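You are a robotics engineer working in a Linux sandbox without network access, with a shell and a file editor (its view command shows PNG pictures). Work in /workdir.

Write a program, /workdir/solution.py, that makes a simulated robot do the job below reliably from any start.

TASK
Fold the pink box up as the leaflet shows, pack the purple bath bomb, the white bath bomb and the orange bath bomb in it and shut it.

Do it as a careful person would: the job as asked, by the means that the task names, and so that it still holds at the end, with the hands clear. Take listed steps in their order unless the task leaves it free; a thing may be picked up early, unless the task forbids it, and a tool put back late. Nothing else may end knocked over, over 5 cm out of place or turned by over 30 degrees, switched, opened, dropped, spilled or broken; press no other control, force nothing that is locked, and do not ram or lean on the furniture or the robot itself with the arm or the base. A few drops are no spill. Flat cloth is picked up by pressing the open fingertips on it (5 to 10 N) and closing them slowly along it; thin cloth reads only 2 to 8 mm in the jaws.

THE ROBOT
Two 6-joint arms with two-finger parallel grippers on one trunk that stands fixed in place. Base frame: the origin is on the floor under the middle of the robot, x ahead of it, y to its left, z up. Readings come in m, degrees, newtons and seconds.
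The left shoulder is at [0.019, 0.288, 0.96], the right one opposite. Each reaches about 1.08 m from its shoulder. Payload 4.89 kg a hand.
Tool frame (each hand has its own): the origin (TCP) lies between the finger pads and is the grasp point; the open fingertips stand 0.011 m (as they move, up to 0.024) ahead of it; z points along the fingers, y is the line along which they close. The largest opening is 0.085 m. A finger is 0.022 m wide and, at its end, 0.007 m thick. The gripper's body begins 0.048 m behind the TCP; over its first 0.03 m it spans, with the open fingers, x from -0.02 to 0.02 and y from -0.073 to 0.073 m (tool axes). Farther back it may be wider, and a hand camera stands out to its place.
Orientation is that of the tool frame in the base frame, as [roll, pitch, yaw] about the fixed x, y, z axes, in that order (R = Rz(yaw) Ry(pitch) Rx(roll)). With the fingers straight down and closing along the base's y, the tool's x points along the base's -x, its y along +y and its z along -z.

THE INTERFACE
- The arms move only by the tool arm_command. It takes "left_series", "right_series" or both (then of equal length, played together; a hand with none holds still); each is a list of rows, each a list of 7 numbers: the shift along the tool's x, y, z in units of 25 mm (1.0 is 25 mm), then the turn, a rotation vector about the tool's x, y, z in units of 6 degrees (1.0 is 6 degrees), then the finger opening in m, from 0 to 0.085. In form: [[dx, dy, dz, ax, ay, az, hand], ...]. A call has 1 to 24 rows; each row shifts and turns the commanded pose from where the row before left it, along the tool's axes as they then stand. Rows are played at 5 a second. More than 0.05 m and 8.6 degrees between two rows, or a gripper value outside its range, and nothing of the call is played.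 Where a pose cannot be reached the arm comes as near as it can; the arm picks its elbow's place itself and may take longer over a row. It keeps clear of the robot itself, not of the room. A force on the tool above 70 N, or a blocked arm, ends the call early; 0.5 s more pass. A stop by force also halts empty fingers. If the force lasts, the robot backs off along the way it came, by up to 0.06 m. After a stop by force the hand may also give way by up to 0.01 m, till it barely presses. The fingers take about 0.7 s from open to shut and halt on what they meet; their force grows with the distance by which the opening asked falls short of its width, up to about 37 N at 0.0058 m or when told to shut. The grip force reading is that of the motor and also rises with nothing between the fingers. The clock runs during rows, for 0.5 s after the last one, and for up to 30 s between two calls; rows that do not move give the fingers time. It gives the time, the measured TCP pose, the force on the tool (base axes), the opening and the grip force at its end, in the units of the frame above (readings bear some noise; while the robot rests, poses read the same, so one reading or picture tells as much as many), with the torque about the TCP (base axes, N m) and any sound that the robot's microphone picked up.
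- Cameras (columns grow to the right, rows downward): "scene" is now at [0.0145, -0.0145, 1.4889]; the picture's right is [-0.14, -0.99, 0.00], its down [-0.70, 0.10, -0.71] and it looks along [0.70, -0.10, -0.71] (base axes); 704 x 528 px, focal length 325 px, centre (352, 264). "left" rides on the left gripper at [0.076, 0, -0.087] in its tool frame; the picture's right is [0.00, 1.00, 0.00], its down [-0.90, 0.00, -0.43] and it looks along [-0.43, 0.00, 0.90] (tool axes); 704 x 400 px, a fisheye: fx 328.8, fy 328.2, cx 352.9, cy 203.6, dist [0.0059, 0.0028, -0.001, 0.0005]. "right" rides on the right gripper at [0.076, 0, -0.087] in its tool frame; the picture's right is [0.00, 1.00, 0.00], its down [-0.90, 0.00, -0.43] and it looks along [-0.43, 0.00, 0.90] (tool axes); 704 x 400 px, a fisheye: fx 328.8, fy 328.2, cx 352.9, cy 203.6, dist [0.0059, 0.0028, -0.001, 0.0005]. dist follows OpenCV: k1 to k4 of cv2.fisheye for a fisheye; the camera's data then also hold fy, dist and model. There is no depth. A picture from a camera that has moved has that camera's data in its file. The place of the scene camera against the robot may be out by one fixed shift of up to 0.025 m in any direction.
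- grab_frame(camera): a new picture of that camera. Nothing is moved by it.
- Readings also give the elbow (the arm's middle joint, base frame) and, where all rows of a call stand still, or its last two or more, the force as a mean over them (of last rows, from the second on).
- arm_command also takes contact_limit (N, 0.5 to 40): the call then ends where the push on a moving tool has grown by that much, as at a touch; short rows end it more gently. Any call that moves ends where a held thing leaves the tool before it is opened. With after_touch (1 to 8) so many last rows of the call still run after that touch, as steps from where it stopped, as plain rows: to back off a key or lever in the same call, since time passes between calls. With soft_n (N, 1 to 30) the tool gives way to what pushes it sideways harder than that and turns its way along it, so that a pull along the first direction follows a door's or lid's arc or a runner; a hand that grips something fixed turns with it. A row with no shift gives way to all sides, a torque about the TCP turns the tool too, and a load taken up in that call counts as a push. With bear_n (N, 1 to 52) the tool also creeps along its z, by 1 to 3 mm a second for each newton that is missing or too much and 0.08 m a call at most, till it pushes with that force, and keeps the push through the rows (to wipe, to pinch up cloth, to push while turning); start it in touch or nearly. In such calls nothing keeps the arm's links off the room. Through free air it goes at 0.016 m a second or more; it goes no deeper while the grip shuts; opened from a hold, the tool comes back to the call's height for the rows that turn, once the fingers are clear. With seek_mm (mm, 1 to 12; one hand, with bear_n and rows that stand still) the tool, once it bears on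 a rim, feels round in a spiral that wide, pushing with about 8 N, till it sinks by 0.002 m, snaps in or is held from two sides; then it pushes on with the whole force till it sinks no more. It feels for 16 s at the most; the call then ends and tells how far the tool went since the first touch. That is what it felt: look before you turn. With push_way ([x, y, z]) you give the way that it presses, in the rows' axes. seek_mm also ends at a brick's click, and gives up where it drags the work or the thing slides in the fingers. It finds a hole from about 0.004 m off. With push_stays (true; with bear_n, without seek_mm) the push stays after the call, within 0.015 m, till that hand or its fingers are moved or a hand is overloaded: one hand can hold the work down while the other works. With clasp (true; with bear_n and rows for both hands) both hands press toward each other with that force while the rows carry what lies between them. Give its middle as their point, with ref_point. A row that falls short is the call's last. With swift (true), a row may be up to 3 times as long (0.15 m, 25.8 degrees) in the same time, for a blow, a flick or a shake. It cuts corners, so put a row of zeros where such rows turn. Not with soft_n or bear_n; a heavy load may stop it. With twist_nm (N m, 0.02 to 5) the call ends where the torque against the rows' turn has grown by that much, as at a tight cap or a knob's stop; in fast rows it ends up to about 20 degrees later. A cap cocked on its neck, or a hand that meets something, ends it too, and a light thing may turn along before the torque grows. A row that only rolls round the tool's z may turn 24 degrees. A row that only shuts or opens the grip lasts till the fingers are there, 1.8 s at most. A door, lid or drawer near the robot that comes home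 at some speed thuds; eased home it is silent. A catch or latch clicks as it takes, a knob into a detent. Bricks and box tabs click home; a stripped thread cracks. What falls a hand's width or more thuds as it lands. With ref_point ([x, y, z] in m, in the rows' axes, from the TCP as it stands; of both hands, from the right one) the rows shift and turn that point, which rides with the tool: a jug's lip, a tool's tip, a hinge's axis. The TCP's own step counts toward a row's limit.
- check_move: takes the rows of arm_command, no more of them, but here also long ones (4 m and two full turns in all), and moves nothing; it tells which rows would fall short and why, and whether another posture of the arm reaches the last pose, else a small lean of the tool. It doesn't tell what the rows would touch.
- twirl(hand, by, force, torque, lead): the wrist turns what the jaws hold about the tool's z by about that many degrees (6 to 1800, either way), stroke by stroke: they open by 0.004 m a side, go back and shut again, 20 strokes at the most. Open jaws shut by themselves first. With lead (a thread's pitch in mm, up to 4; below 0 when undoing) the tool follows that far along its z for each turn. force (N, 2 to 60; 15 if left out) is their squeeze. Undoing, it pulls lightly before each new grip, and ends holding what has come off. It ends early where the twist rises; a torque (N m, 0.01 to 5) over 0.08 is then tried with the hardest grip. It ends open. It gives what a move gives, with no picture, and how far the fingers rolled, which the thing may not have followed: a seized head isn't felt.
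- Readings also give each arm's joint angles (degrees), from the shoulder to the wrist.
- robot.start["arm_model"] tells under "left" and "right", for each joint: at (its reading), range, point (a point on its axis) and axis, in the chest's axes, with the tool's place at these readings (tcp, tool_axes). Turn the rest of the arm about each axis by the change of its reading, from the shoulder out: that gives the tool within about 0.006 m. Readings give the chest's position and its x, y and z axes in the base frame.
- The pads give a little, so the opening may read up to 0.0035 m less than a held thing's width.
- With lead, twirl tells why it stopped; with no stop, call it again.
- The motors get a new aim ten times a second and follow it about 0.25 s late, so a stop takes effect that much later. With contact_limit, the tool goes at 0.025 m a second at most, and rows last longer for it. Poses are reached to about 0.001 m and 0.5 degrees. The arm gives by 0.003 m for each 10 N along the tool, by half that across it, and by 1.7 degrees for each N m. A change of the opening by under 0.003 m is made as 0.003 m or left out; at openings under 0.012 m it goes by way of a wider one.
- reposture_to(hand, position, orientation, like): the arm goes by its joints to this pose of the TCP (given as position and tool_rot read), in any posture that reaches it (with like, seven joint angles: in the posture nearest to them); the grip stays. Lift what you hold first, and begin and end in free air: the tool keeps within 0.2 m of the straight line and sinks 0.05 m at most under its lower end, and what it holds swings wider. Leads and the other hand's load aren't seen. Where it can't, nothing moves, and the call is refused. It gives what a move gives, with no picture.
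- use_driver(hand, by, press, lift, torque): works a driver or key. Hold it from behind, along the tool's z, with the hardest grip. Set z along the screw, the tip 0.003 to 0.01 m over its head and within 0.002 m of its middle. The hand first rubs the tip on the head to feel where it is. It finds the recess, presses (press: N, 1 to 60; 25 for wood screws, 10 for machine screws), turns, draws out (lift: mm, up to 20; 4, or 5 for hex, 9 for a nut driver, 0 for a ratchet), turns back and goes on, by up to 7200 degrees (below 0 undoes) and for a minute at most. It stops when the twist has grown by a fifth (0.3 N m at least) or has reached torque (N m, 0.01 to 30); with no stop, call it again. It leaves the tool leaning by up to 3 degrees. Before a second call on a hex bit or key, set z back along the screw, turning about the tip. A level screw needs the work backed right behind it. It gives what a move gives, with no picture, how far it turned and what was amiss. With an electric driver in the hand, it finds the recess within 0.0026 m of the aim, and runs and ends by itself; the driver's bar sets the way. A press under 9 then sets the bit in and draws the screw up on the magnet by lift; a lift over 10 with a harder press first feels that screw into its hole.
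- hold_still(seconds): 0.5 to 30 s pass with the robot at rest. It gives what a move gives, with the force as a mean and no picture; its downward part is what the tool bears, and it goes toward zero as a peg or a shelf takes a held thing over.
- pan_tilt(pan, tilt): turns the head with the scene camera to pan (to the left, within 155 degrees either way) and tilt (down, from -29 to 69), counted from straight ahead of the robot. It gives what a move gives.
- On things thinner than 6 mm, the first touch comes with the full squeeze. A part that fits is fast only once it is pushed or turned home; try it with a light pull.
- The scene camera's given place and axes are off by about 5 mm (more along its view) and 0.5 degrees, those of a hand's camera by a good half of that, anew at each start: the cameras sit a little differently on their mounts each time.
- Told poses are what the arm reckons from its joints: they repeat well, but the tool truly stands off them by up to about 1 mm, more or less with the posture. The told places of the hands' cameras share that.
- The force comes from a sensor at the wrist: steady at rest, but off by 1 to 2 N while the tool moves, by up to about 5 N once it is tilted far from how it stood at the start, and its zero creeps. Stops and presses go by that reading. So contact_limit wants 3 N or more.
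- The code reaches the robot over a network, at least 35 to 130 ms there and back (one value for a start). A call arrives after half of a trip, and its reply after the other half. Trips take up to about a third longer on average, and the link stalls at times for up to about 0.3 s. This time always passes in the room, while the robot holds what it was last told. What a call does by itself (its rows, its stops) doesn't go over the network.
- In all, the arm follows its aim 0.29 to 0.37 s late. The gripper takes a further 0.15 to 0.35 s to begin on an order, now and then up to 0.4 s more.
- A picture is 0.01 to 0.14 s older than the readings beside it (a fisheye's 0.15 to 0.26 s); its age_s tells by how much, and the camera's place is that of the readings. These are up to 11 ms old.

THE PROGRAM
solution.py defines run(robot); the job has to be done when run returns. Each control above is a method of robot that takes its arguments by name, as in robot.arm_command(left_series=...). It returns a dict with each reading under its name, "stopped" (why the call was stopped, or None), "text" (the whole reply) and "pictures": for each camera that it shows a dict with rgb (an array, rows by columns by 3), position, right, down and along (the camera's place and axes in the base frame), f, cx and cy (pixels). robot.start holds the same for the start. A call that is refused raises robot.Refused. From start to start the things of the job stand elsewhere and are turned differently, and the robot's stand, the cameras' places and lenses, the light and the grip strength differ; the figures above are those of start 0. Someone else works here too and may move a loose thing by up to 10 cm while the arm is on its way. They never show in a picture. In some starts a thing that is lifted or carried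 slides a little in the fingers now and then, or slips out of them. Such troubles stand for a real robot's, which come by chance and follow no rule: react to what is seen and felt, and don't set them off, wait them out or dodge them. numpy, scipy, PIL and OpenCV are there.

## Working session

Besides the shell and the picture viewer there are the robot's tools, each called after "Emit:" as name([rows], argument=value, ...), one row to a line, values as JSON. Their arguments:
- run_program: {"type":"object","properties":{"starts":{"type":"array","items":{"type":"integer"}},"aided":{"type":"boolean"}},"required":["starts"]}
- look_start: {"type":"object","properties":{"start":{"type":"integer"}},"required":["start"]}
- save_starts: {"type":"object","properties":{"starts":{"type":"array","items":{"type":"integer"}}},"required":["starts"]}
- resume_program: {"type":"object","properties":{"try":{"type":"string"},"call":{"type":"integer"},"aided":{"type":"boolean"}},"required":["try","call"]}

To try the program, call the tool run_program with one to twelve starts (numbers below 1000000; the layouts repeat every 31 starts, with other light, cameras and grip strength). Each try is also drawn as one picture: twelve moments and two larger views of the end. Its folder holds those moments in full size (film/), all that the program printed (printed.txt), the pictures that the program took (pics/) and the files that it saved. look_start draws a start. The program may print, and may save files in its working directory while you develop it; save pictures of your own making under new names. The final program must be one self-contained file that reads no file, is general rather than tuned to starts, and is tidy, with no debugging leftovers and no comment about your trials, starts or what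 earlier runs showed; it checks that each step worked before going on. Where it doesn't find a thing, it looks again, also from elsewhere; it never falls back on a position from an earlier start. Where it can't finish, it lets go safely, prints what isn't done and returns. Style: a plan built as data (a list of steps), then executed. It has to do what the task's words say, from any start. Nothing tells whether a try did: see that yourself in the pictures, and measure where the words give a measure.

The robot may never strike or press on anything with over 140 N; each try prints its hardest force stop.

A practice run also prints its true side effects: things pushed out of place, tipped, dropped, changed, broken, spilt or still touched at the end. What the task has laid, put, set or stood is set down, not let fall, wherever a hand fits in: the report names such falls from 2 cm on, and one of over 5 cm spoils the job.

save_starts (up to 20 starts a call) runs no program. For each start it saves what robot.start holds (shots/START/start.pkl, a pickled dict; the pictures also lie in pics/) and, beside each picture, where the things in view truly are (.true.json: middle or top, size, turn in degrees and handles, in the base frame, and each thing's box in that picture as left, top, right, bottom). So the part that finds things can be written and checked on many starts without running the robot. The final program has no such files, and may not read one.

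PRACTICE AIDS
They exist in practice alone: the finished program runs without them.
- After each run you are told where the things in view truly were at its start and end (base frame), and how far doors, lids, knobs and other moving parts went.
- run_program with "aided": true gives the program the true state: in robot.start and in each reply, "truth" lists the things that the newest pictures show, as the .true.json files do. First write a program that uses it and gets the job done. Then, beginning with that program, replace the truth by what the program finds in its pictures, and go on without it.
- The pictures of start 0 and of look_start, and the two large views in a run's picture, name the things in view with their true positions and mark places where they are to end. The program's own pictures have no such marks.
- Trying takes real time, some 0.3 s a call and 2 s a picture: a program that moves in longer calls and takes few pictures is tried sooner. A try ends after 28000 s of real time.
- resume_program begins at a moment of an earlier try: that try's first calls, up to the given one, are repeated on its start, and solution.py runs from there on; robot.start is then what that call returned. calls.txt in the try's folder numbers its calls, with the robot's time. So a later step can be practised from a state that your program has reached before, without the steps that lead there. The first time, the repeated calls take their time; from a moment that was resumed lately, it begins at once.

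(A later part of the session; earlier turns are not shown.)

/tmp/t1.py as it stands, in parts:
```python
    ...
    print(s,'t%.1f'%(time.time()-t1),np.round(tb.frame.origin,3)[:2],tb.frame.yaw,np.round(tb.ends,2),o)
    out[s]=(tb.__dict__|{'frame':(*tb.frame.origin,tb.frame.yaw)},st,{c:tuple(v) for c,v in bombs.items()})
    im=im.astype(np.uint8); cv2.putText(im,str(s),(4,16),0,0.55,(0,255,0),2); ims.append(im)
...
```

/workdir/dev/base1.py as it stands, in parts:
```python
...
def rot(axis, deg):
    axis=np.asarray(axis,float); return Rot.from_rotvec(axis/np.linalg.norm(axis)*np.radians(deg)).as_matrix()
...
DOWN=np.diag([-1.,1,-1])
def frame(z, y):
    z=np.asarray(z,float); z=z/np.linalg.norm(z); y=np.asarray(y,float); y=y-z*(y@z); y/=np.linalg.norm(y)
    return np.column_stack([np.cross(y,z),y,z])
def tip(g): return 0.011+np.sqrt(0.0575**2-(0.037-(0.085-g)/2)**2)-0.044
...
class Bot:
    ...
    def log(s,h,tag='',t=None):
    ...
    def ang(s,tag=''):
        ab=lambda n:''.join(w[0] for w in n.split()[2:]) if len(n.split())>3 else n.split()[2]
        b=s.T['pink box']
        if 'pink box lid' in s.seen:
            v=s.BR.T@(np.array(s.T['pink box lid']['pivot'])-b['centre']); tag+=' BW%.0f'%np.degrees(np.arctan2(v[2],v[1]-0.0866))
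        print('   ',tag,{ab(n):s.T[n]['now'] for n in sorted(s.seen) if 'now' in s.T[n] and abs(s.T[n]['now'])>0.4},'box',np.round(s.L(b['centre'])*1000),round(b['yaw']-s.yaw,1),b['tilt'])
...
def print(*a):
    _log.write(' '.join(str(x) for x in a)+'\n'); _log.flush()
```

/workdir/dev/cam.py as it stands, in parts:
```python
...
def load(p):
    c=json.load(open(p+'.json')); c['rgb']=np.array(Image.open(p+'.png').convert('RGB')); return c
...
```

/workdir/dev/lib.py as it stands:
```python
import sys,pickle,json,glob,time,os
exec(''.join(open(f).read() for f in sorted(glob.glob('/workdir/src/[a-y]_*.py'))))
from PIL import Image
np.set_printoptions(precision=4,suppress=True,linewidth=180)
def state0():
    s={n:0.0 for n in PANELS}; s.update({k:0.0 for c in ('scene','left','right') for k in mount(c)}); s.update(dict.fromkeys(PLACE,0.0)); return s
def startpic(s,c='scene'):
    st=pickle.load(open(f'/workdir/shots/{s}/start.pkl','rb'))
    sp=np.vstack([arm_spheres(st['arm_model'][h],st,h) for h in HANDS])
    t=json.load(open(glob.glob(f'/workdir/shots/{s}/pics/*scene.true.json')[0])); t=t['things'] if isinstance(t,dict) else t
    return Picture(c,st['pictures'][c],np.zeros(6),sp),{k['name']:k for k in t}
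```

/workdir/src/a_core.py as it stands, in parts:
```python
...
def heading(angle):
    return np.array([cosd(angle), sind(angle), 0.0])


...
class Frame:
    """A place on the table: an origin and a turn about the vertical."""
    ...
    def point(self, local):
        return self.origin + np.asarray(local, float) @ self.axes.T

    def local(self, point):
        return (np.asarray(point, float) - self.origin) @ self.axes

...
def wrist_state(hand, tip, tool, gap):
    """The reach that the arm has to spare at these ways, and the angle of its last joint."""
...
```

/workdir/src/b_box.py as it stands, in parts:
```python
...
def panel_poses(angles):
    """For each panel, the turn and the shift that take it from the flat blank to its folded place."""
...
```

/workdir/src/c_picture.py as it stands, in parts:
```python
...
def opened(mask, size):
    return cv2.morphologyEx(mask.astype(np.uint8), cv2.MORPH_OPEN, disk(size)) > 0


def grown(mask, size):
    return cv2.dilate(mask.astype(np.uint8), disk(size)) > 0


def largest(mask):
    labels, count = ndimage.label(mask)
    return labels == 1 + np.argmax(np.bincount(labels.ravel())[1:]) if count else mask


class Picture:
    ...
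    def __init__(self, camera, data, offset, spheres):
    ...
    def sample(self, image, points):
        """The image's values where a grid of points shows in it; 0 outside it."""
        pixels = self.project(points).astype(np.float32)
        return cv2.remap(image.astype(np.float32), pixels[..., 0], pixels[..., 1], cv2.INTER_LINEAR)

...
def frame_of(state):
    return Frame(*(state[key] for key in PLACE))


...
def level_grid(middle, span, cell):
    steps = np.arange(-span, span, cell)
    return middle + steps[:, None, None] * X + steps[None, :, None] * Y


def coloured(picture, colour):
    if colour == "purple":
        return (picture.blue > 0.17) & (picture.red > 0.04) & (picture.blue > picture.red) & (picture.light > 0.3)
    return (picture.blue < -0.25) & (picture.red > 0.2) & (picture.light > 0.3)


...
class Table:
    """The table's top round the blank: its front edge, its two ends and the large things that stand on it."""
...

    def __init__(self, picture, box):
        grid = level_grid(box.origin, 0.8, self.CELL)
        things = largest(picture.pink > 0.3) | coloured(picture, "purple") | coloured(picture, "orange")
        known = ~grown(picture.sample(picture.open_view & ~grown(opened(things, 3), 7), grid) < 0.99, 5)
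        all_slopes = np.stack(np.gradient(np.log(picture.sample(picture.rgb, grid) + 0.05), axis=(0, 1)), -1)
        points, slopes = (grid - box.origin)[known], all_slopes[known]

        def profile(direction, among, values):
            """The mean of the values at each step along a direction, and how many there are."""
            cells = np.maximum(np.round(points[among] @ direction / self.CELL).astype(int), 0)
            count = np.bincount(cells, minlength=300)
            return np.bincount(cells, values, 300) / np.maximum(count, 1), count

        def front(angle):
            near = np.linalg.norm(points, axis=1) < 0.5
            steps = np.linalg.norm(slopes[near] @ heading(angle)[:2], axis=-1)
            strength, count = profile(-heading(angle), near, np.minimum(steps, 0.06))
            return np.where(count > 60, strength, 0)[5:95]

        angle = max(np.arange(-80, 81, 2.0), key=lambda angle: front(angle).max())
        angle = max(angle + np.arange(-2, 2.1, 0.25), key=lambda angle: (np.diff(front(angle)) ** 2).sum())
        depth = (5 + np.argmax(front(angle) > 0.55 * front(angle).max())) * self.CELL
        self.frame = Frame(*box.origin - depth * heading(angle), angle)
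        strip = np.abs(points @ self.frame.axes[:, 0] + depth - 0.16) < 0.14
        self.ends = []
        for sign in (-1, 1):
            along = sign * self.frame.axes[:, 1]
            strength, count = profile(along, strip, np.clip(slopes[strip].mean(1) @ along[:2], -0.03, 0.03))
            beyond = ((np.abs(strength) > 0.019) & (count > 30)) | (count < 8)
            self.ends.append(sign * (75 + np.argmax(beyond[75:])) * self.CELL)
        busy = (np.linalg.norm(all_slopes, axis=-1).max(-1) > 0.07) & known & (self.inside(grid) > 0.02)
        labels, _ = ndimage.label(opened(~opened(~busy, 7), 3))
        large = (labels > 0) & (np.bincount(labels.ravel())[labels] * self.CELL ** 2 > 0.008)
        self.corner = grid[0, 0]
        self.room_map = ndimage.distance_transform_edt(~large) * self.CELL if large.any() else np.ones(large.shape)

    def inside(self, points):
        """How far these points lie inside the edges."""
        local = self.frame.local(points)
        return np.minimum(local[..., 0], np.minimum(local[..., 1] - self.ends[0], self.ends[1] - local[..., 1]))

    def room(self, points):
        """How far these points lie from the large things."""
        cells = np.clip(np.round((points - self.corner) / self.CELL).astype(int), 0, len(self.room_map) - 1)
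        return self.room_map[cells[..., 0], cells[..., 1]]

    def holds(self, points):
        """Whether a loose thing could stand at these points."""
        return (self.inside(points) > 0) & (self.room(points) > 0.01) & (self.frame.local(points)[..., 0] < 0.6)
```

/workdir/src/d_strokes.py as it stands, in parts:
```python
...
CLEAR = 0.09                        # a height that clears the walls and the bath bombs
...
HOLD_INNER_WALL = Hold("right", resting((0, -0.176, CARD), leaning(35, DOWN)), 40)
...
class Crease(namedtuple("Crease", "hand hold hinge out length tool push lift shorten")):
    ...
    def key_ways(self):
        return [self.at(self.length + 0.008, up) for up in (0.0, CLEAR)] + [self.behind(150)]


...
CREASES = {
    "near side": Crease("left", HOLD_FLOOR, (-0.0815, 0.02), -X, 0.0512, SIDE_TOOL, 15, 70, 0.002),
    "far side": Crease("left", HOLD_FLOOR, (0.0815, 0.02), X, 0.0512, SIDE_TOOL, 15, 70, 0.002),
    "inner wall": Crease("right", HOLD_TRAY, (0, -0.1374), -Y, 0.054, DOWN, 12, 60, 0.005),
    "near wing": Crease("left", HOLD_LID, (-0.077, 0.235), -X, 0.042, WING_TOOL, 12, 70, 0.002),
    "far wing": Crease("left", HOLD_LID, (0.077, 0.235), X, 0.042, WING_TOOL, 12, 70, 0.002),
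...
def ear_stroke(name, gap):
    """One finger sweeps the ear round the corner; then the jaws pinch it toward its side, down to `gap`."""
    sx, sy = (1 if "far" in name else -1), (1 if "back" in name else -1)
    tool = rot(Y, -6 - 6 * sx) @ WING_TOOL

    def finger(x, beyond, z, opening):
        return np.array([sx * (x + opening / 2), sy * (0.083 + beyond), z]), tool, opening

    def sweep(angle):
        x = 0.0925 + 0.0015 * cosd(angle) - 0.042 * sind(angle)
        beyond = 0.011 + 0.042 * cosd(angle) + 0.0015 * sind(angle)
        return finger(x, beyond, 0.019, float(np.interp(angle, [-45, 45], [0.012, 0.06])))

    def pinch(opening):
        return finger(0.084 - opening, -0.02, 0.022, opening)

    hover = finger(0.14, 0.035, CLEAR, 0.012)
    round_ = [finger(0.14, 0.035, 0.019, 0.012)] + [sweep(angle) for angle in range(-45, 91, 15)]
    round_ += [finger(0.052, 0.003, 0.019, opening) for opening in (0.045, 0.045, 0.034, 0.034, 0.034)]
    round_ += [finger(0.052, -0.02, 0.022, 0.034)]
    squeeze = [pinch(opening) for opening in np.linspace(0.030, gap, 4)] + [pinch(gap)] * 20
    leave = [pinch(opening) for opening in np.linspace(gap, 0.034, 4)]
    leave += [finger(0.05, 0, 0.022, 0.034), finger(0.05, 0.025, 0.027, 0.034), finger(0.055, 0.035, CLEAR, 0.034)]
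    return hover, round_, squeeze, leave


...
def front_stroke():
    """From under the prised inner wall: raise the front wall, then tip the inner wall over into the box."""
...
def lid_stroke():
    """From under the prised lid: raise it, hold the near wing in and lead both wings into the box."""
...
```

View /workdir/v/t1.png

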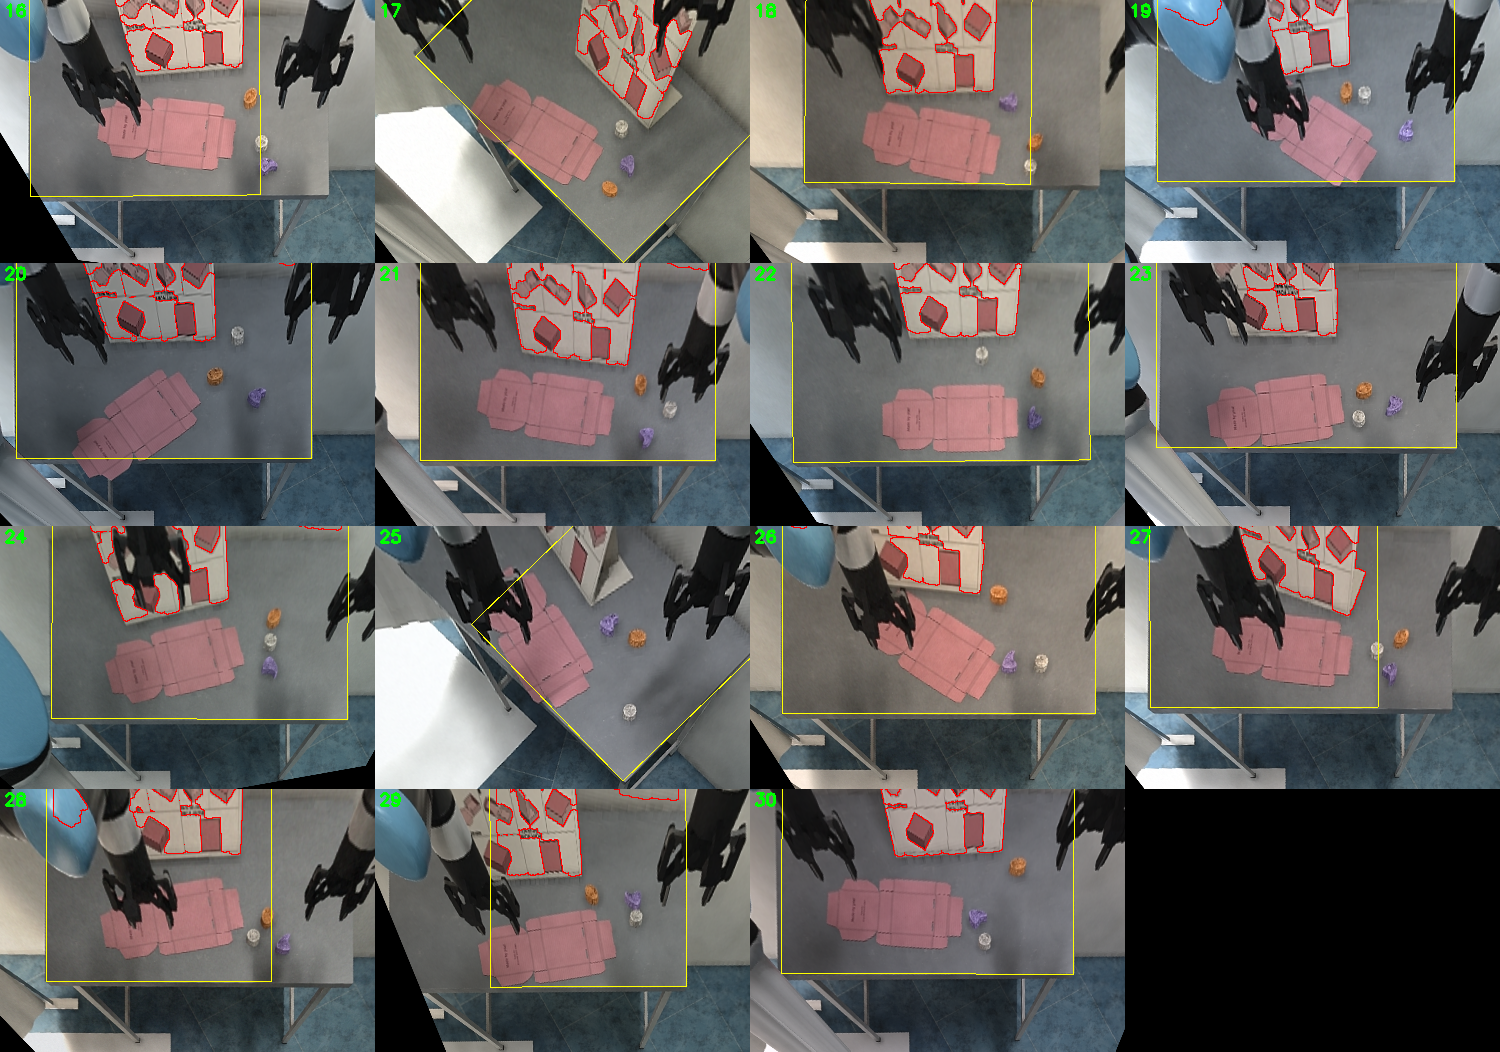

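```bash
cd /workdir; python3 - <<'E'
s=open('src/c_picture.py').read()
i=s.index('    def __init__(self, picture, box):'); j=s.index('    def inside(self, points):')
s=s[:i]+'''    def __init__(self, picture, box):
        things = largest(picture.pink > 0.3) | coloured(picture, "purple") | coloured(picture, "orange")
        shown = picture.open_view & ~grown(opened(things, 3), 7)

        def slopes(frame, inward, along):
            """The slopes of the colours across and along a grid in this frame, and where they are known."""
            grid = frame.point(np.arange(*inward, self.CELL)[:, None, None] * X
                               + np.arange(*along, self.CELL)[None, :, None] * Y)
            known = ~grown(picture.sample(shown, grid) < 0.99, 5)
            return *np.gradient(np.log(picture.sample(picture.rgb, grid) + 0.05), axis=(0, 1)), known, grid

        def front(angle):
            """How much of a straight edge there is at each step from the blank toward the robot."""
            across, _, known, _ = slopes(Frame(*box.origin, angle + 180), (0.02, 0.38), (-0.42, 0.42))
            steps = np.minimum(np.linalg.norm(across, axis=-1), 0.06) * known
            return steps.sum(1) / np.maximum(known.sum(1), 70)

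        angle = max(np.arange(-80, 81, 2.0), key=lambda angle: front(angle).max())
        angle = max(angle + np.arange(-2, 2.1, 0.25), key=lambda angle: (np.diff(front(angle)) ** 2).sum())
        depth = 0.02 + np.argmax(front(angle) > 0.55 * front(angle).max()) * self.CELL
        self.frame = Frame(*box.origin - depth * heading(angle), angle)
        self.ends = []
        for sign in (-1, 1):
            _, along, known, _ = slopes(self.frame, (0.02, 0.26), (0.3, 0.9) if sign > 0 else (-0.9, -0.3))
            steps = np.linalg.norm(cv2.blur(along, (1, 5)), axis=-1)
            sharp = (steps - cv2.erode(steps, np.ones((1, 7))) > 0.022) & known
            beyond = (sharp.sum(0) > 0.7 * np.maximum(known.sum(0), 35))[::sign]
            self.ends.append(sign * (0.3 + self.CELL * np.argmax(np.append(beyond, True))))
        across, along, known, grid = slopes(self.frame, (0.0, 0.7), (-0.9, 0.9))
        busy = (np.hypot(across, along).max(-1) > 0.07) & known & (self.inside(grid) > 0.02)
        labels, _ = ndimage.label(opened(~opened(~busy, 7), 3))
        large = (labels > 0) & (np.bincount(labels.ravel())[labels] * self.CELL ** 2 > 0.008)
        large[-1] = True
        self.room_map = ndimage.distance_transform_edt(~large) * self.CELL

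'''+s[j:]
s=s.replace('''        cells = np.clip(np.round((points - self.corner) / self.CELL).astype(int), 0, len(self.room_map) - 1)
''','''        cells = np.round((self.frame.local(points)[..., :2] + (0, 0.9)) / self.CELL).astype(int)
        cells = np.clip(cells, 0, np.array(self.room_map.shape) - 1)
''')
s=s.replace("(self.inside(points) > 0) & (self.room(points) > 0.01) & (self.frame.local(points)[..., 0] < 0.6)","(self.inside(points) > 0) & (self.room(points) > 0.01)")
open('src/c_picture.py','w').write(s)
E
sed -i 's/{c:tuple(v) for c,v in bombs.items()}/{c:tuple(v) for c,v in bombs.items() if v}/' /tmp/t1.py; python3 /tmp/t1.py
```

```text
0 t0.4 [0.574 0.008] 0.0 [-0.52  0.67]  p[5. 5.] w[0. 2.] o[-1.  2.]
1 t0.3 [ 0.572 -0.011] 0.0 [-0.5   0.69]  p[1. 7.] w[0. 2.] o[0. 1.]
2 t0.3 [0.675 0.229] -0.5 [-0.33  0.55]  NONE w[245. 681.]part o[-4.  2.]
3 t0.4 [0.575 0.107] 0.0 [-0.61  0.57]  p[ 1. -1.] w[-1.  2.] o[-4.  1.]
4 t0.3 [0.572 0.061] 0.0 [-0.62  0.58]  p[-6. -1.] w[-1. -4.] o[-2. -3.]
5 t0.3 [0.572 0.071] 0.0 [-0.48  0.72]  p[-8. -1.] w[-3. -2.] o[-3.  0.]
6 t0.3 [0.573 0.146] -0.25 [-0.31  0.69]  p[-8. 19.] w[-3.  0.] o[-6. -0.]
7 t0.3 [0.574 0.08 ] 0.25 [-0.59  0.6 ]  p[ 4. -1.] w[1. 2.] o[-2.  2.]
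8 t0.4 [0.651 0.266] -44.75 [-0.5   0.68]  p[-7.  3.] w[ 0. -2.] o[1. 0.]
9 t0.3 [0.627 0.136] -0.25 [-0.49  0.7 ]  p[-6.  4.] w[-1.  2.] o[-1. -1.]
10 t0.3 [0.572 0.168] 0.25 [-0.68  0.52]  p[-5. -1.] w[ 0. -1.] o[0. 0.]
11 t0.3 [0.576 0.087] 0.25 [-0.36  0.69]  p[-2. -0.] w[ 3. -1.] o[ 1. -1.]
12 t0.3 [0.626 0.073] 0.5 [-0.53  0.66]  p[6. 4.] w[4. 1.] o[3. 2.]
13 t0.3 [0.623 0.16 ] 0.25 [-0.57  0.62]  p[ 5. -2.] w[-1.  3.] o[-1.  2.]
14 t0.4 [0.622 0.026] 0.5 [-0.48  0.71]  p[-5.  3.] w[1. 3.] o[-2.  2.]
15 t0.3 [0.624 0.11 ] -0.25 [-0.51  0.67]  p[2. 1.] w[-2.  1.] o[-1.  2.]
16 t0.3 [0.572 0.158] 0.25 [-0.56  0.62]  p[0. 6.] w[ 2. -1.] o[-0. -0.]
17 t0.4 [0.681 0.293] -45.0 [-0.54  0.9 ]  p[7. 3.] w[3. 1.] o[1. 1.]
18 t0.3 [0.624 0.1  ] 0.0 [-0.9   0.58]  p[ 1. -8.] w[-2. -2.] o[-2. -2.]
19 t0.3 [0.623 0.105] 0.25 [-0.52  0.68]  p[-4.  1.] w[0. 2.] o[-2.  1.]
20 t0.3 [0.57 0.29] 0.25 [-0.65  0.9 ]  p[-6.  5.] w[1. 1.] o[-1.  0.]
21 t0.3 [0.571 0.152] 0.0 [-0.62  0.9 ]  p[ 3. -5.] w[-0. -6.] o[ 0. -4.]
22 t0.3 [0.573 0.023] 0.0 [-0.49  0.71]  p[-5. -5.] w[ 3. -1.] o[ 1. -4.]
23 t0.4 [0.623 0.245] 0.0 [-0.66  0.9 ]  p[ 4. -8.] w[ 1. -2.] o[ 0. -4.]
24 t0.3 [0.573 0.118] -0.25 [-0.62  0.56]  p[2. 5.] w[-2.  0.] o[-2.  1.]
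25 t0.3 [0.68  0.293] -44.0 [-0.6  0.9]  p[0. 5.] w[ 5. -3.] o[7. 1.]
26 t0.4 [0.572 0.108] 0.0 [-0.57  0.63]  p[-5. -1.] w[ 1. -3.] o[ 1. -2.]
27 t0.3 [0.626 0.187] 0.0 [-0.59  0.6 ]  p[4. 2.] w[0. 2.] o[-3.  1.]
28 t0.3 [0.572 0.125] -0.25 [-0.63  0.56]  p[-9.  1.] w[-3. -2.] o[-3. -1.]
29 t0.4 [0.575 0.13 ] 0.25 [-0.48  0.9 ]  p[-3. -5.] w[-1. -1.] o[-3.  2.]
30 t0.3 [0.619 0.237] 0.25 [-0.65  0.9 ]  p[-2.  4.] w[ 0. -4.] o[ 3. -2.]
```

View /workdir/v/t1.png

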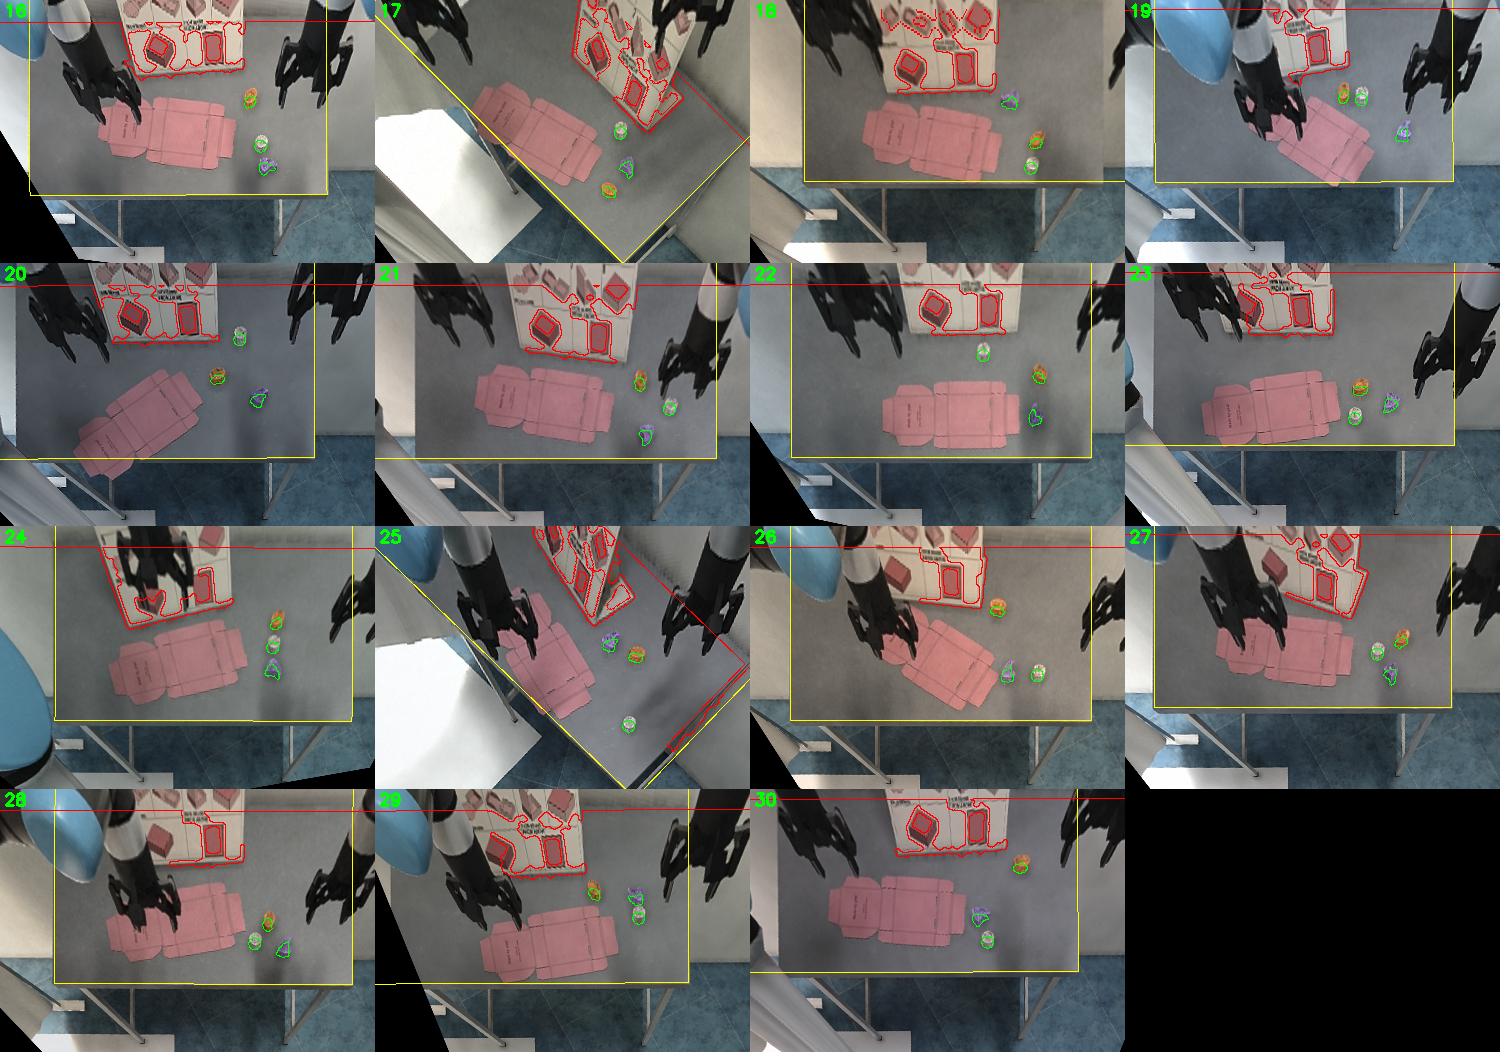

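```bash
cd /workdir; python3 - <<'E'
s=open('src/c_picture.py').read()
i=s.index('        for sign in (-1, 1):\n            _, along'); j=s.index('        across, along, known, grid = slopes(self.frame, (0.0, 0.7)')
s=s[:i]+'''        for sign in (-1, 1):
            across, along, known, _ = (part[:, ::sign] for part in
                                       slopes(self.frame, (-0.024, 0.26), sorted((0.25 * sign, 0.95 * sign))))
            steps = np.linalg.norm(cv2.blur(along, (1, 5)), axis=-1)
            line = (np.minimum(steps - cv2.erode(steps, np.ones((1, 7))), 0.04) / 0.04 * known)[10:].mean(0)
            edge = np.minimum(np.linalg.norm(cv2.blur(across, (3, 1))[:8], axis=-1) / 0.07, 1).mean(0) * known[:8].all(0)
            stops = np.convolve(edge, np.repeat([-1, 0, 1], [20, 3, 20]) / 20, "same")
            self.ends.append(sign * (0.25 + self.CELL * (20 + np.argmax((line + stops)[20:-20]))))
'''+s[j:]
open('src/c_picture.py','w').write(s)
E
python3 /tmp/t1.py | cut -c1-110
```

```text
0 t0.4 [0.574 0.008] 0.0 [-0.51  0.68]  p[5. 5.] w[0. 2.] o[-1.  2.]
1 t0.3 [ 0.572 -0.011] 0.0 [-0.49  0.7 ]  p[1. 7.] w[0. 2.] o[0. 1.]
2 t0.3 [0.675 0.229] -0.5 [-0.63  0.56]  p[0. 8.] w[-3.  3.] o[-4.  2.]
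3 t0.3 [0.575 0.107] 0.0 [-0.61  0.57]  p[ 1. -1.] w[-1.  2.] o[-4.  1.]
4 t0.3 [0.572 0.061] 0.0 [-0.62  0.58]  p[-6. -1.] w[-1. -4.] o[-2. -3.]
5 t0.3 [0.572 0.071] 0.0 [-0.47  0.73]  p[-8. -1.] w[-3. -2.] o[-3.  0.]
6 t0.3 [0.573 0.146] -0.25 [-0.5   0.58]  p[-7.  6.] w[-3.  0.] o[-6. -0.]
7 t0.3 [0.574 0.08 ] 0.25 [-0.59  0.6 ]  p[ 4. -1.] w[1. 2.] o[-2.  2.]
8 t0.3 [0.651 0.266] -44.75 [-0.67  0.42]  p[-7.  3.] w[ 0. -2.] o[1. 0.]
9 t0.3 [0.627 0.136] -0.25 [-0.49  0.7 ]  p[-6.  4.] w[-1.  2.] o[-1. -1.]
10 t0.3 [0.572 0.168] 0.25 [-0.68  0.52]  p[-5. -1.] w[ 0. -1.] o[0. 0.]
11 t0.3 [0.576 0.087] 0.25 [-0.49  0.7 ]  p[-2. -0.] w[ 3. -1.] o[ 1. -1.]
12 t0.3 [0.626 0.073] 0.5 [-0.53  0.66]  p[6. 4.] w[4. 1.] o[3. 2.]
13 t0.3 [0.623 0.16 ] 0.25 [-0.57  0.62]  p[ 5. -2.] w[-1.  3.] o[-1.  2.]
14 t0.3 [0.622 0.026] 0.5 [-0.48  0.71]  p[-5.  3.] w[1. 3.] o[-2.  2.]
15 t0.3 [0.624 0.11 ] -0.25 [-0.51  0.67]  p[2. 1.] w[-2.  1.] o[-1.  2.]
16 t0.3 [0.572 0.158] 0.25 [-0.56  0.62]  p[0. 6.] w[ 2. -1.] o[-0. -0.]
17 t0.3 [0.681 0.293] -45.0 [-0.7   0.53]  p[7. 3.] w[3. 1.] o[1. 1.]
18 t0.3 [0.624 0.1  ] 0.0 [-0.61  0.59]  p[ 1. -8.] w[-2. -2.] o[-2. -2.]
19 t0.3 [0.623 0.105] 0.25 [-0.51  0.68]  p[-4.  1.] w[0. 2.] o[-2.  1.]
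20 t0.3 [0.57 0.29] 0.25 [-0.64  0.38]  p[-6.  5.] w[1. 1.] o[-1.  0.]
21 t0.3 [0.571 0.152] 0.0 [-0.61  0.44]  p[ 3. -5.] w[-0. -6.] o[ 0. -4.]
22 t0.3 [0.573 0.023] 0.0 [-0.49  0.72]  p[-5. -5.] w[ 3. -1.] o[ 1. -4.]
23 t0.3 [0.623 0.245] 0.0 [-0.66  0.38]  p[ 4. -8.] w[ 1. -2.] o[ 0. -4.]
24 t0.3 [0.573 0.118] -0.25 [-0.62  0.48]  p[2. 5.] w[-2.  0.] o[-2.  1.]
25 t0.3 [0.68  0.293] -44.0 [-0.74  0.5 ]  p[0. 5.] w[ 5. -3.] o[7. 1.]
26 t0.3 [0.572 0.108] 0.0 [-0.57  0.64]  p[-5. -1.] w[ 1. -3.] o[ 1. -2.]
27 t0.3 [0.626 0.187] 0.0 [-0.59  0.6 ]  p[4. 2.] w[0. 2.] o[-3.  1.]
28 t0.3 [0.572 0.125] -0.25 [-0.63  0.56]  p[-9.  1.] w[-3. -2.] o[-3. -1.]
29 t0.3 [0.575 0.13 ] 0.25 [-0.49  0.58]  p[-3. -5.] w[-1. -1.] o[-3.  2.]
30 t0.3 [0.619 0.237] 0.25 [-0.65  0.34]  p[-2.  4.] w[ 0. -4.] o[ 3. -2.]
```

```bash
cd /workdir; python3 - <<'E'
s=open('src/c_picture.py').read()
s=s.replace('''            self.ends.append(sign * (0.25 + self.CELL * (20 + np.argmax((line + stops)[20:-20]))))
''','''            score = (line + stops)[20:-20]
            self.ends.append(sign * (0.25 + self.CELL * (20 + np.argmax(score > 0.7 * score.max()))))
''')
open('src/c_picture.py','w').write(s)
E
python3 /tmp/t1.py | awk '{print $1,$0}' | grep -oE '^[0-9]+ |\[-0\.[0-9]+ +0\.[0-9 ]+\]' | tr '\n' ' '
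```

```text
0  [-0.51  0.67] 1  [-0.49  0.69] 2  [-0.63  0.55] 3  [-0.6   0.57] 4  [-0.61  0.57] 5  [-0.47  0.72] 6  [-0.49  0.57] 7  [-0.58  0.59] 8  [-0.53  0.4 ] 9  [-0.48  0.7 ] 10  [-0.67  0.51] 11  [-0.49  0.69] 12  [-0.53  0.66] 13  [-0.56  0.62] 14  [-0.48  0.71] 15  [-0.51  0.67] 16  [-0.56  0.54] 17  [-0.59  0.5 ] 18  [-0.6   0.59] 19  [-0.51  0.67] 20  [-0.64  0.37] 21  [-0.61  0.41] 22  [-0.48  0.71] 23  [-0.65  0.36] 24  [-0.62  0.44] 25  [-0.53  0.48] 26  [-0.57  0.63] 27  [-0.59  0.6 ] 28  [-0.63  0.56] 29  [-0.48  0.53] 30  [-0.64  0.33] 
```

```bash
cd /workdir; cat > src/e_places.py <<'E'

# --------------------------------------------------------------- where the box has to stand

Stage = namedtuple("Stage", "ways rests")   # the ways of each hand; the points that need the table under them
FLOOR_CORNERS = [(sx * 0.0815, sy * 0.0865, 0) for sx in (-1, 1) for sy in (-1, 1)]
EARS = [f"{where} {end} ear" for end in ("back", "front") for where in ("far", "near")]


def stage(creases=(), holds=(), left=(), right=(), rests=()):
    ways = {"left": list(left), "right": list(right)}
    for name in creases:
        ways[CREASES[name].hand] += CREASES[name].key_ways()
    holds = [*holds, *(CREASES[name].hold for name in creases)]
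    for hold in holds:
        ways[hold.hand] += [hold.way, (hold.way[0] + Z * CLEAR, *hold.way[1:])]
    return Stage(ways, np.array([*FLOOR_CORNERS, *rests, *(hold.way[0] for hold in holds)]))


def stages():
    ear_ways = [way for name in EARS for part in ear_stroke(name, 0.02)[:2] for way in part[::2]]
    packing = [(np.array([x, y, z]), DOWN, 0.05) for x, y in ((0.04, -0.01), (0, 0.052)) for z in (0.005, 0.07)]
    lid_ways = [way for part in lid_stroke() for way in part[::3]]
    return {
        "tray": stage(("near side", "far side", "inner wall"), [HOLD_INNER_WALL], ear_ways,
                      [way for part in front_stroke() for way in part[::2]], [(-0.05, -0.2, 0)]),
        "wings": stage(("near wing", "far wing", "flap"), rests=[(-0.06, 0.31, 0), (-0.06, 0.14, 0)]),
        "pack": stage(right=packing),
        "lid": stage(("lid",), left=lid_ways, rests=[(-0.05, 0.33, 0)]),
    }


def outline_points(angles):
    """The outline of the box as seen from above, in the box frame."""
    points = np.vstack([RIMS[name][0][::2] @ axes.T + origin for name, (axes, origin) in panel_poses(angles).items()])
    hull = cv2.convexHull(points[:, :2].astype(np.float32))[:, 0]
    return np.column_stack([hull, 0 * hull[:, 0]])


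def margins(work, table, origins, yaw):
    """The least that is to spare for this work, in reach, table and room, with the box at these origins."""
    turn, spare = rot(Z, yaw), []
    for hand, ways in work.ways.items():
        if ways:
            tips, tools, gaps = (np.array(part) for part in zip(*ways))
            tips = origins[:, None] + tips @ turn.T
            reach, roll = wrist_state(hand, tips, turn @ tools, gaps)
            spare += [reach.min(1) - 0.012, (168 - np.abs(roll).max(1)) / 500, table.room(tips).min(1) - 0.09]
    spare.append(table.inside(origins[:, None] + work.rests @ turn.T).min(1) - 0.008)
    return np.min(spare, 0)


def crowding(work, angles, origins, yaw, points):
    """How deep these points, taken as bath bombs, lie in the way of the box or of the fingers that work on it."""
    low = [tip for ways in work.ways.values() for tip, _, _ in ways if tip[2] < 0.035]
    local = (points[None] - origins[:, None]) @ rot(Z, yaw)
    outline = outline_points(angles)
    beside = np.maximum(outline.min(0) - local, local - outline.max(0))[..., :2].max(-1)
    fingers = np.linalg.norm((local[:, :, None] - low)[..., :2], axis=-1).min(-1)
    return np.maximum(np.maximum(0.05 - beside, 0.07 - fingers), 0)


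def best_place(works, table, box, angles, bombs):
    """The place for the box that suits the first of these works best, and those after it if it can."""
    best, best_score = box, -np.inf
    origins = level_grid(box.origin, 0.25, 0.01).reshape(-1, 3)
    origins = origins[(table.inside(origins) > 0.08) & (table.frame.local(origins)[:, 0] < 0.24)]
    points = np.array([bomb.middle for bomb in bombs]).reshape(-1, 3)
    for yaw in table.frame.yaw + np.arange(-20, 31, 5):
        score = np.minimum(margins(works[0], table, origins, yaw), 0.02)
        for later in works[1:]:
            score += 0.2 * np.clip(margins(later, table, origins, yaw), -0.01, 0.015)
        score -= 0.15 * crowding(works[0], angles, origins, yaw, points).sum(1)
        score -= 0.005 * np.linalg.norm(origins - box.origin, axis=1) + 0.0001 * abs(yaw - 0.8 * table.frame.yaw)
        if score.max() > best_score:
            best, best_score = Frame(*origins[np.argmax(score)], yaw), score.max()
    return best

E
sed -i 's/    hover = finger(0.14, 0.035, CLEAR, 0.012)/    hover = [finger(0.14, 0.035, CLEAR, 0.012)]/' src/d_strokes.py
cat > /tmp/t3.py <<'E'
exec(open('dev/lib.py').read())
L=pickle.load(open('dev/layouts.pkl','rb')); S=stages()
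for s in range(31):
    d,st,bm=L[s]; tb=Table.__new__(Table); tb.__dict__.update(d); tb.frame=Frame(*d['frame']); bombs=[Bomb(*v) for v in bm.values()]
    box=frame_of(st); ang=dict(st); o=f'{s:2d} e{tb.frame.origin[0]:.2f}'; t=time.time()
    names=list(S)
    for i,n in enumerate(names):
        m=margins(S[n],tb,box.origin[None],box.yaw)[0]; pts=np.array([b.middle for b in bombs]) if n!='lid' else np.zeros((0,3))
        c=crowding(S[n],ang,box.origin[None],box.yaw,pts).sum()
        if m<0.008 or c>0.01:
            box=best_place([S[k] for k in names[i:]],tb,box,ang,bombs if n!='lid' else [])
            m=margins(S[n],tb,box.origin[None],box.yaw)[0]; c=crowding(S[n],ang,box.origin[None],box.yaw,pts).sum()
            o+=f' |{n} ({box.origin[0]:.2f},{box.origin[1]:.2f},{box.yaw:.0f}) m{m*1000:.0f}'+(f' c{c*1000:.0f}' if c else '')
        else: o+=f' |{n} m{m*1000:.0f}'+(f' c{c*1000:.0f}' if c else '')
        if n=='tray':
            for k in ['near side','far side','front wall','wall top','inner wall']+EARS: ang[k]=90
    print(o,'t%.1f'%(time.time()-t))
E
python3 /tmp/t3.py
```

```text
 0 e0.57 |tray (0.72,0.02,0) m28 |wings m57 |pack m57 |lid m57 t0.3
 1 e0.57 |tray (0.72,0.01,0) m22 |wings m61 |pack m61 |lid m61 t0.3
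 2 e0.68 |tray (0.78,0.15,-0) m15 c7 |wings (0.79,0.03,-0) m21 |pack m23 |lid m26 t0.3
 3 e0.57 |tray (0.70,0.14,0) m26 |wings m20 |pack m24 |lid m35 t0.2
 4 e0.57 |tray m22 |wings m36 |pack m41 |lid m63 t0.0
 5 e0.57 |tray (0.70,0.08,0) m23 |wings m39 |pack m39 |lid m39 t0.2
 6 e0.57 |tray (0.71,0.15,5) m23 c45 |wings m15 |pack m18 |lid m35 t0.2
 7 e0.57 |tray (0.69,0.00,0) m26 c6 |wings m13 |pack m26 |lid m26 t0.2
 8 e0.65 |tray (0.73,0.18,-40) m18 c9 |wings (0.72,0.00,-15) m20 c31 |pack (0.72,0.05,-35) m49 |lid m16 t0.5
 9 e0.63 |tray (0.74,0.10,-0) m27 |wings m16 |pack m19 |lid m27 t0.2
10 e0.57 |tray (0.69,0.15,0) m32 |wings m16 |pack m20 |lid m32 t0.2
11 e0.58 |tray (0.69,0.15,0) m21 |wings m21 |pack m23 |lid m23 t0.2
12 e0.63 |tray (0.76,0.08,0) m22 |wings m18 |pack m21 |lid m43 t0.2
13 e0.62 |tray m22 c7 |wings (0.74,0.09,0) m21 |pack m24 |lid m28 t0.1
14 e0.62 |tray (0.74,0.05,0) m22 |wings m33 |pack m33 |lid m33 t0.2
15 e0.62 |tray m11 |wings (0.73,0.10,-0) m20 |pack m21 |lid m21 t0.1
16 e0.57 |tray (0.72,0.12,0) m54 |wings m21 |pack m24 |lid m54 t0.2
17 e0.68 |tray (0.72,0.17,-45) m22 c20 |wings (0.62,0.06,-40) m22 c53 |pack (0.66,0.08,-35) m30 |lid m18 t0.5
18 e0.62 |tray (0.73,0.07,0) m10 |wings m19 |pack m19 |lid m19 t0.2
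19 e0.62 |tray (0.73,0.11,0) m21 |wings m17 |pack m20 |lid m21 t0.2
20 e0.57 |tray (0.68,0.11,0) m22 c6 |wings m22 |pack m22 |lid m22 t0.2
21 e0.57 |tray (0.70,0.14,0) m28 |wings m17 |pack m21 |lid m39 t0.2
22 e0.57 |tray (0.74,0.04,0) m23 |wings m51 |pack m53 |lid m79 t0.2
23 e0.62 |tray (0.74,0.19,5) m21 c56 |wings (0.73,0.11,0) m19 c16 |pack (0.73,0.11,0) m19 c16 |lid m19 t0.4
24 e0.57 |tray (0.71,0.10,-0) m35 |wings m16 |pack m45 |lid m45 t0.2
25 e0.68 |tray (0.70,0.12,-34) m31 c1 |wings (0.64,0.04,-34) m22 |pack m43 |lid m32 t0.4
26 e0.57 |tray (0.70,0.13,0) m41 |wings m25 |pack m28 |lid m41 t0.2
27 e0.63 |tray (0.73,0.12,0) m15 c20 |wings m11 |pack m15 |lid m15 t0.2
28 e0.57 |tray (0.68,0.14,-0) m22 |wings m22 |pack m22 |lid m22 t0.2
29 e0.58 |tray (0.72,0.12,0) m49 |wings m20 |pack m24 |lid m50 t0.2
30 e0.62 |tray (0.73,0.21,0) m19 c38 |wings (0.74,0.10,5) m22 c16 |pack (0.73,0.11,0) m20 c14 |lid m20 t0.4
```

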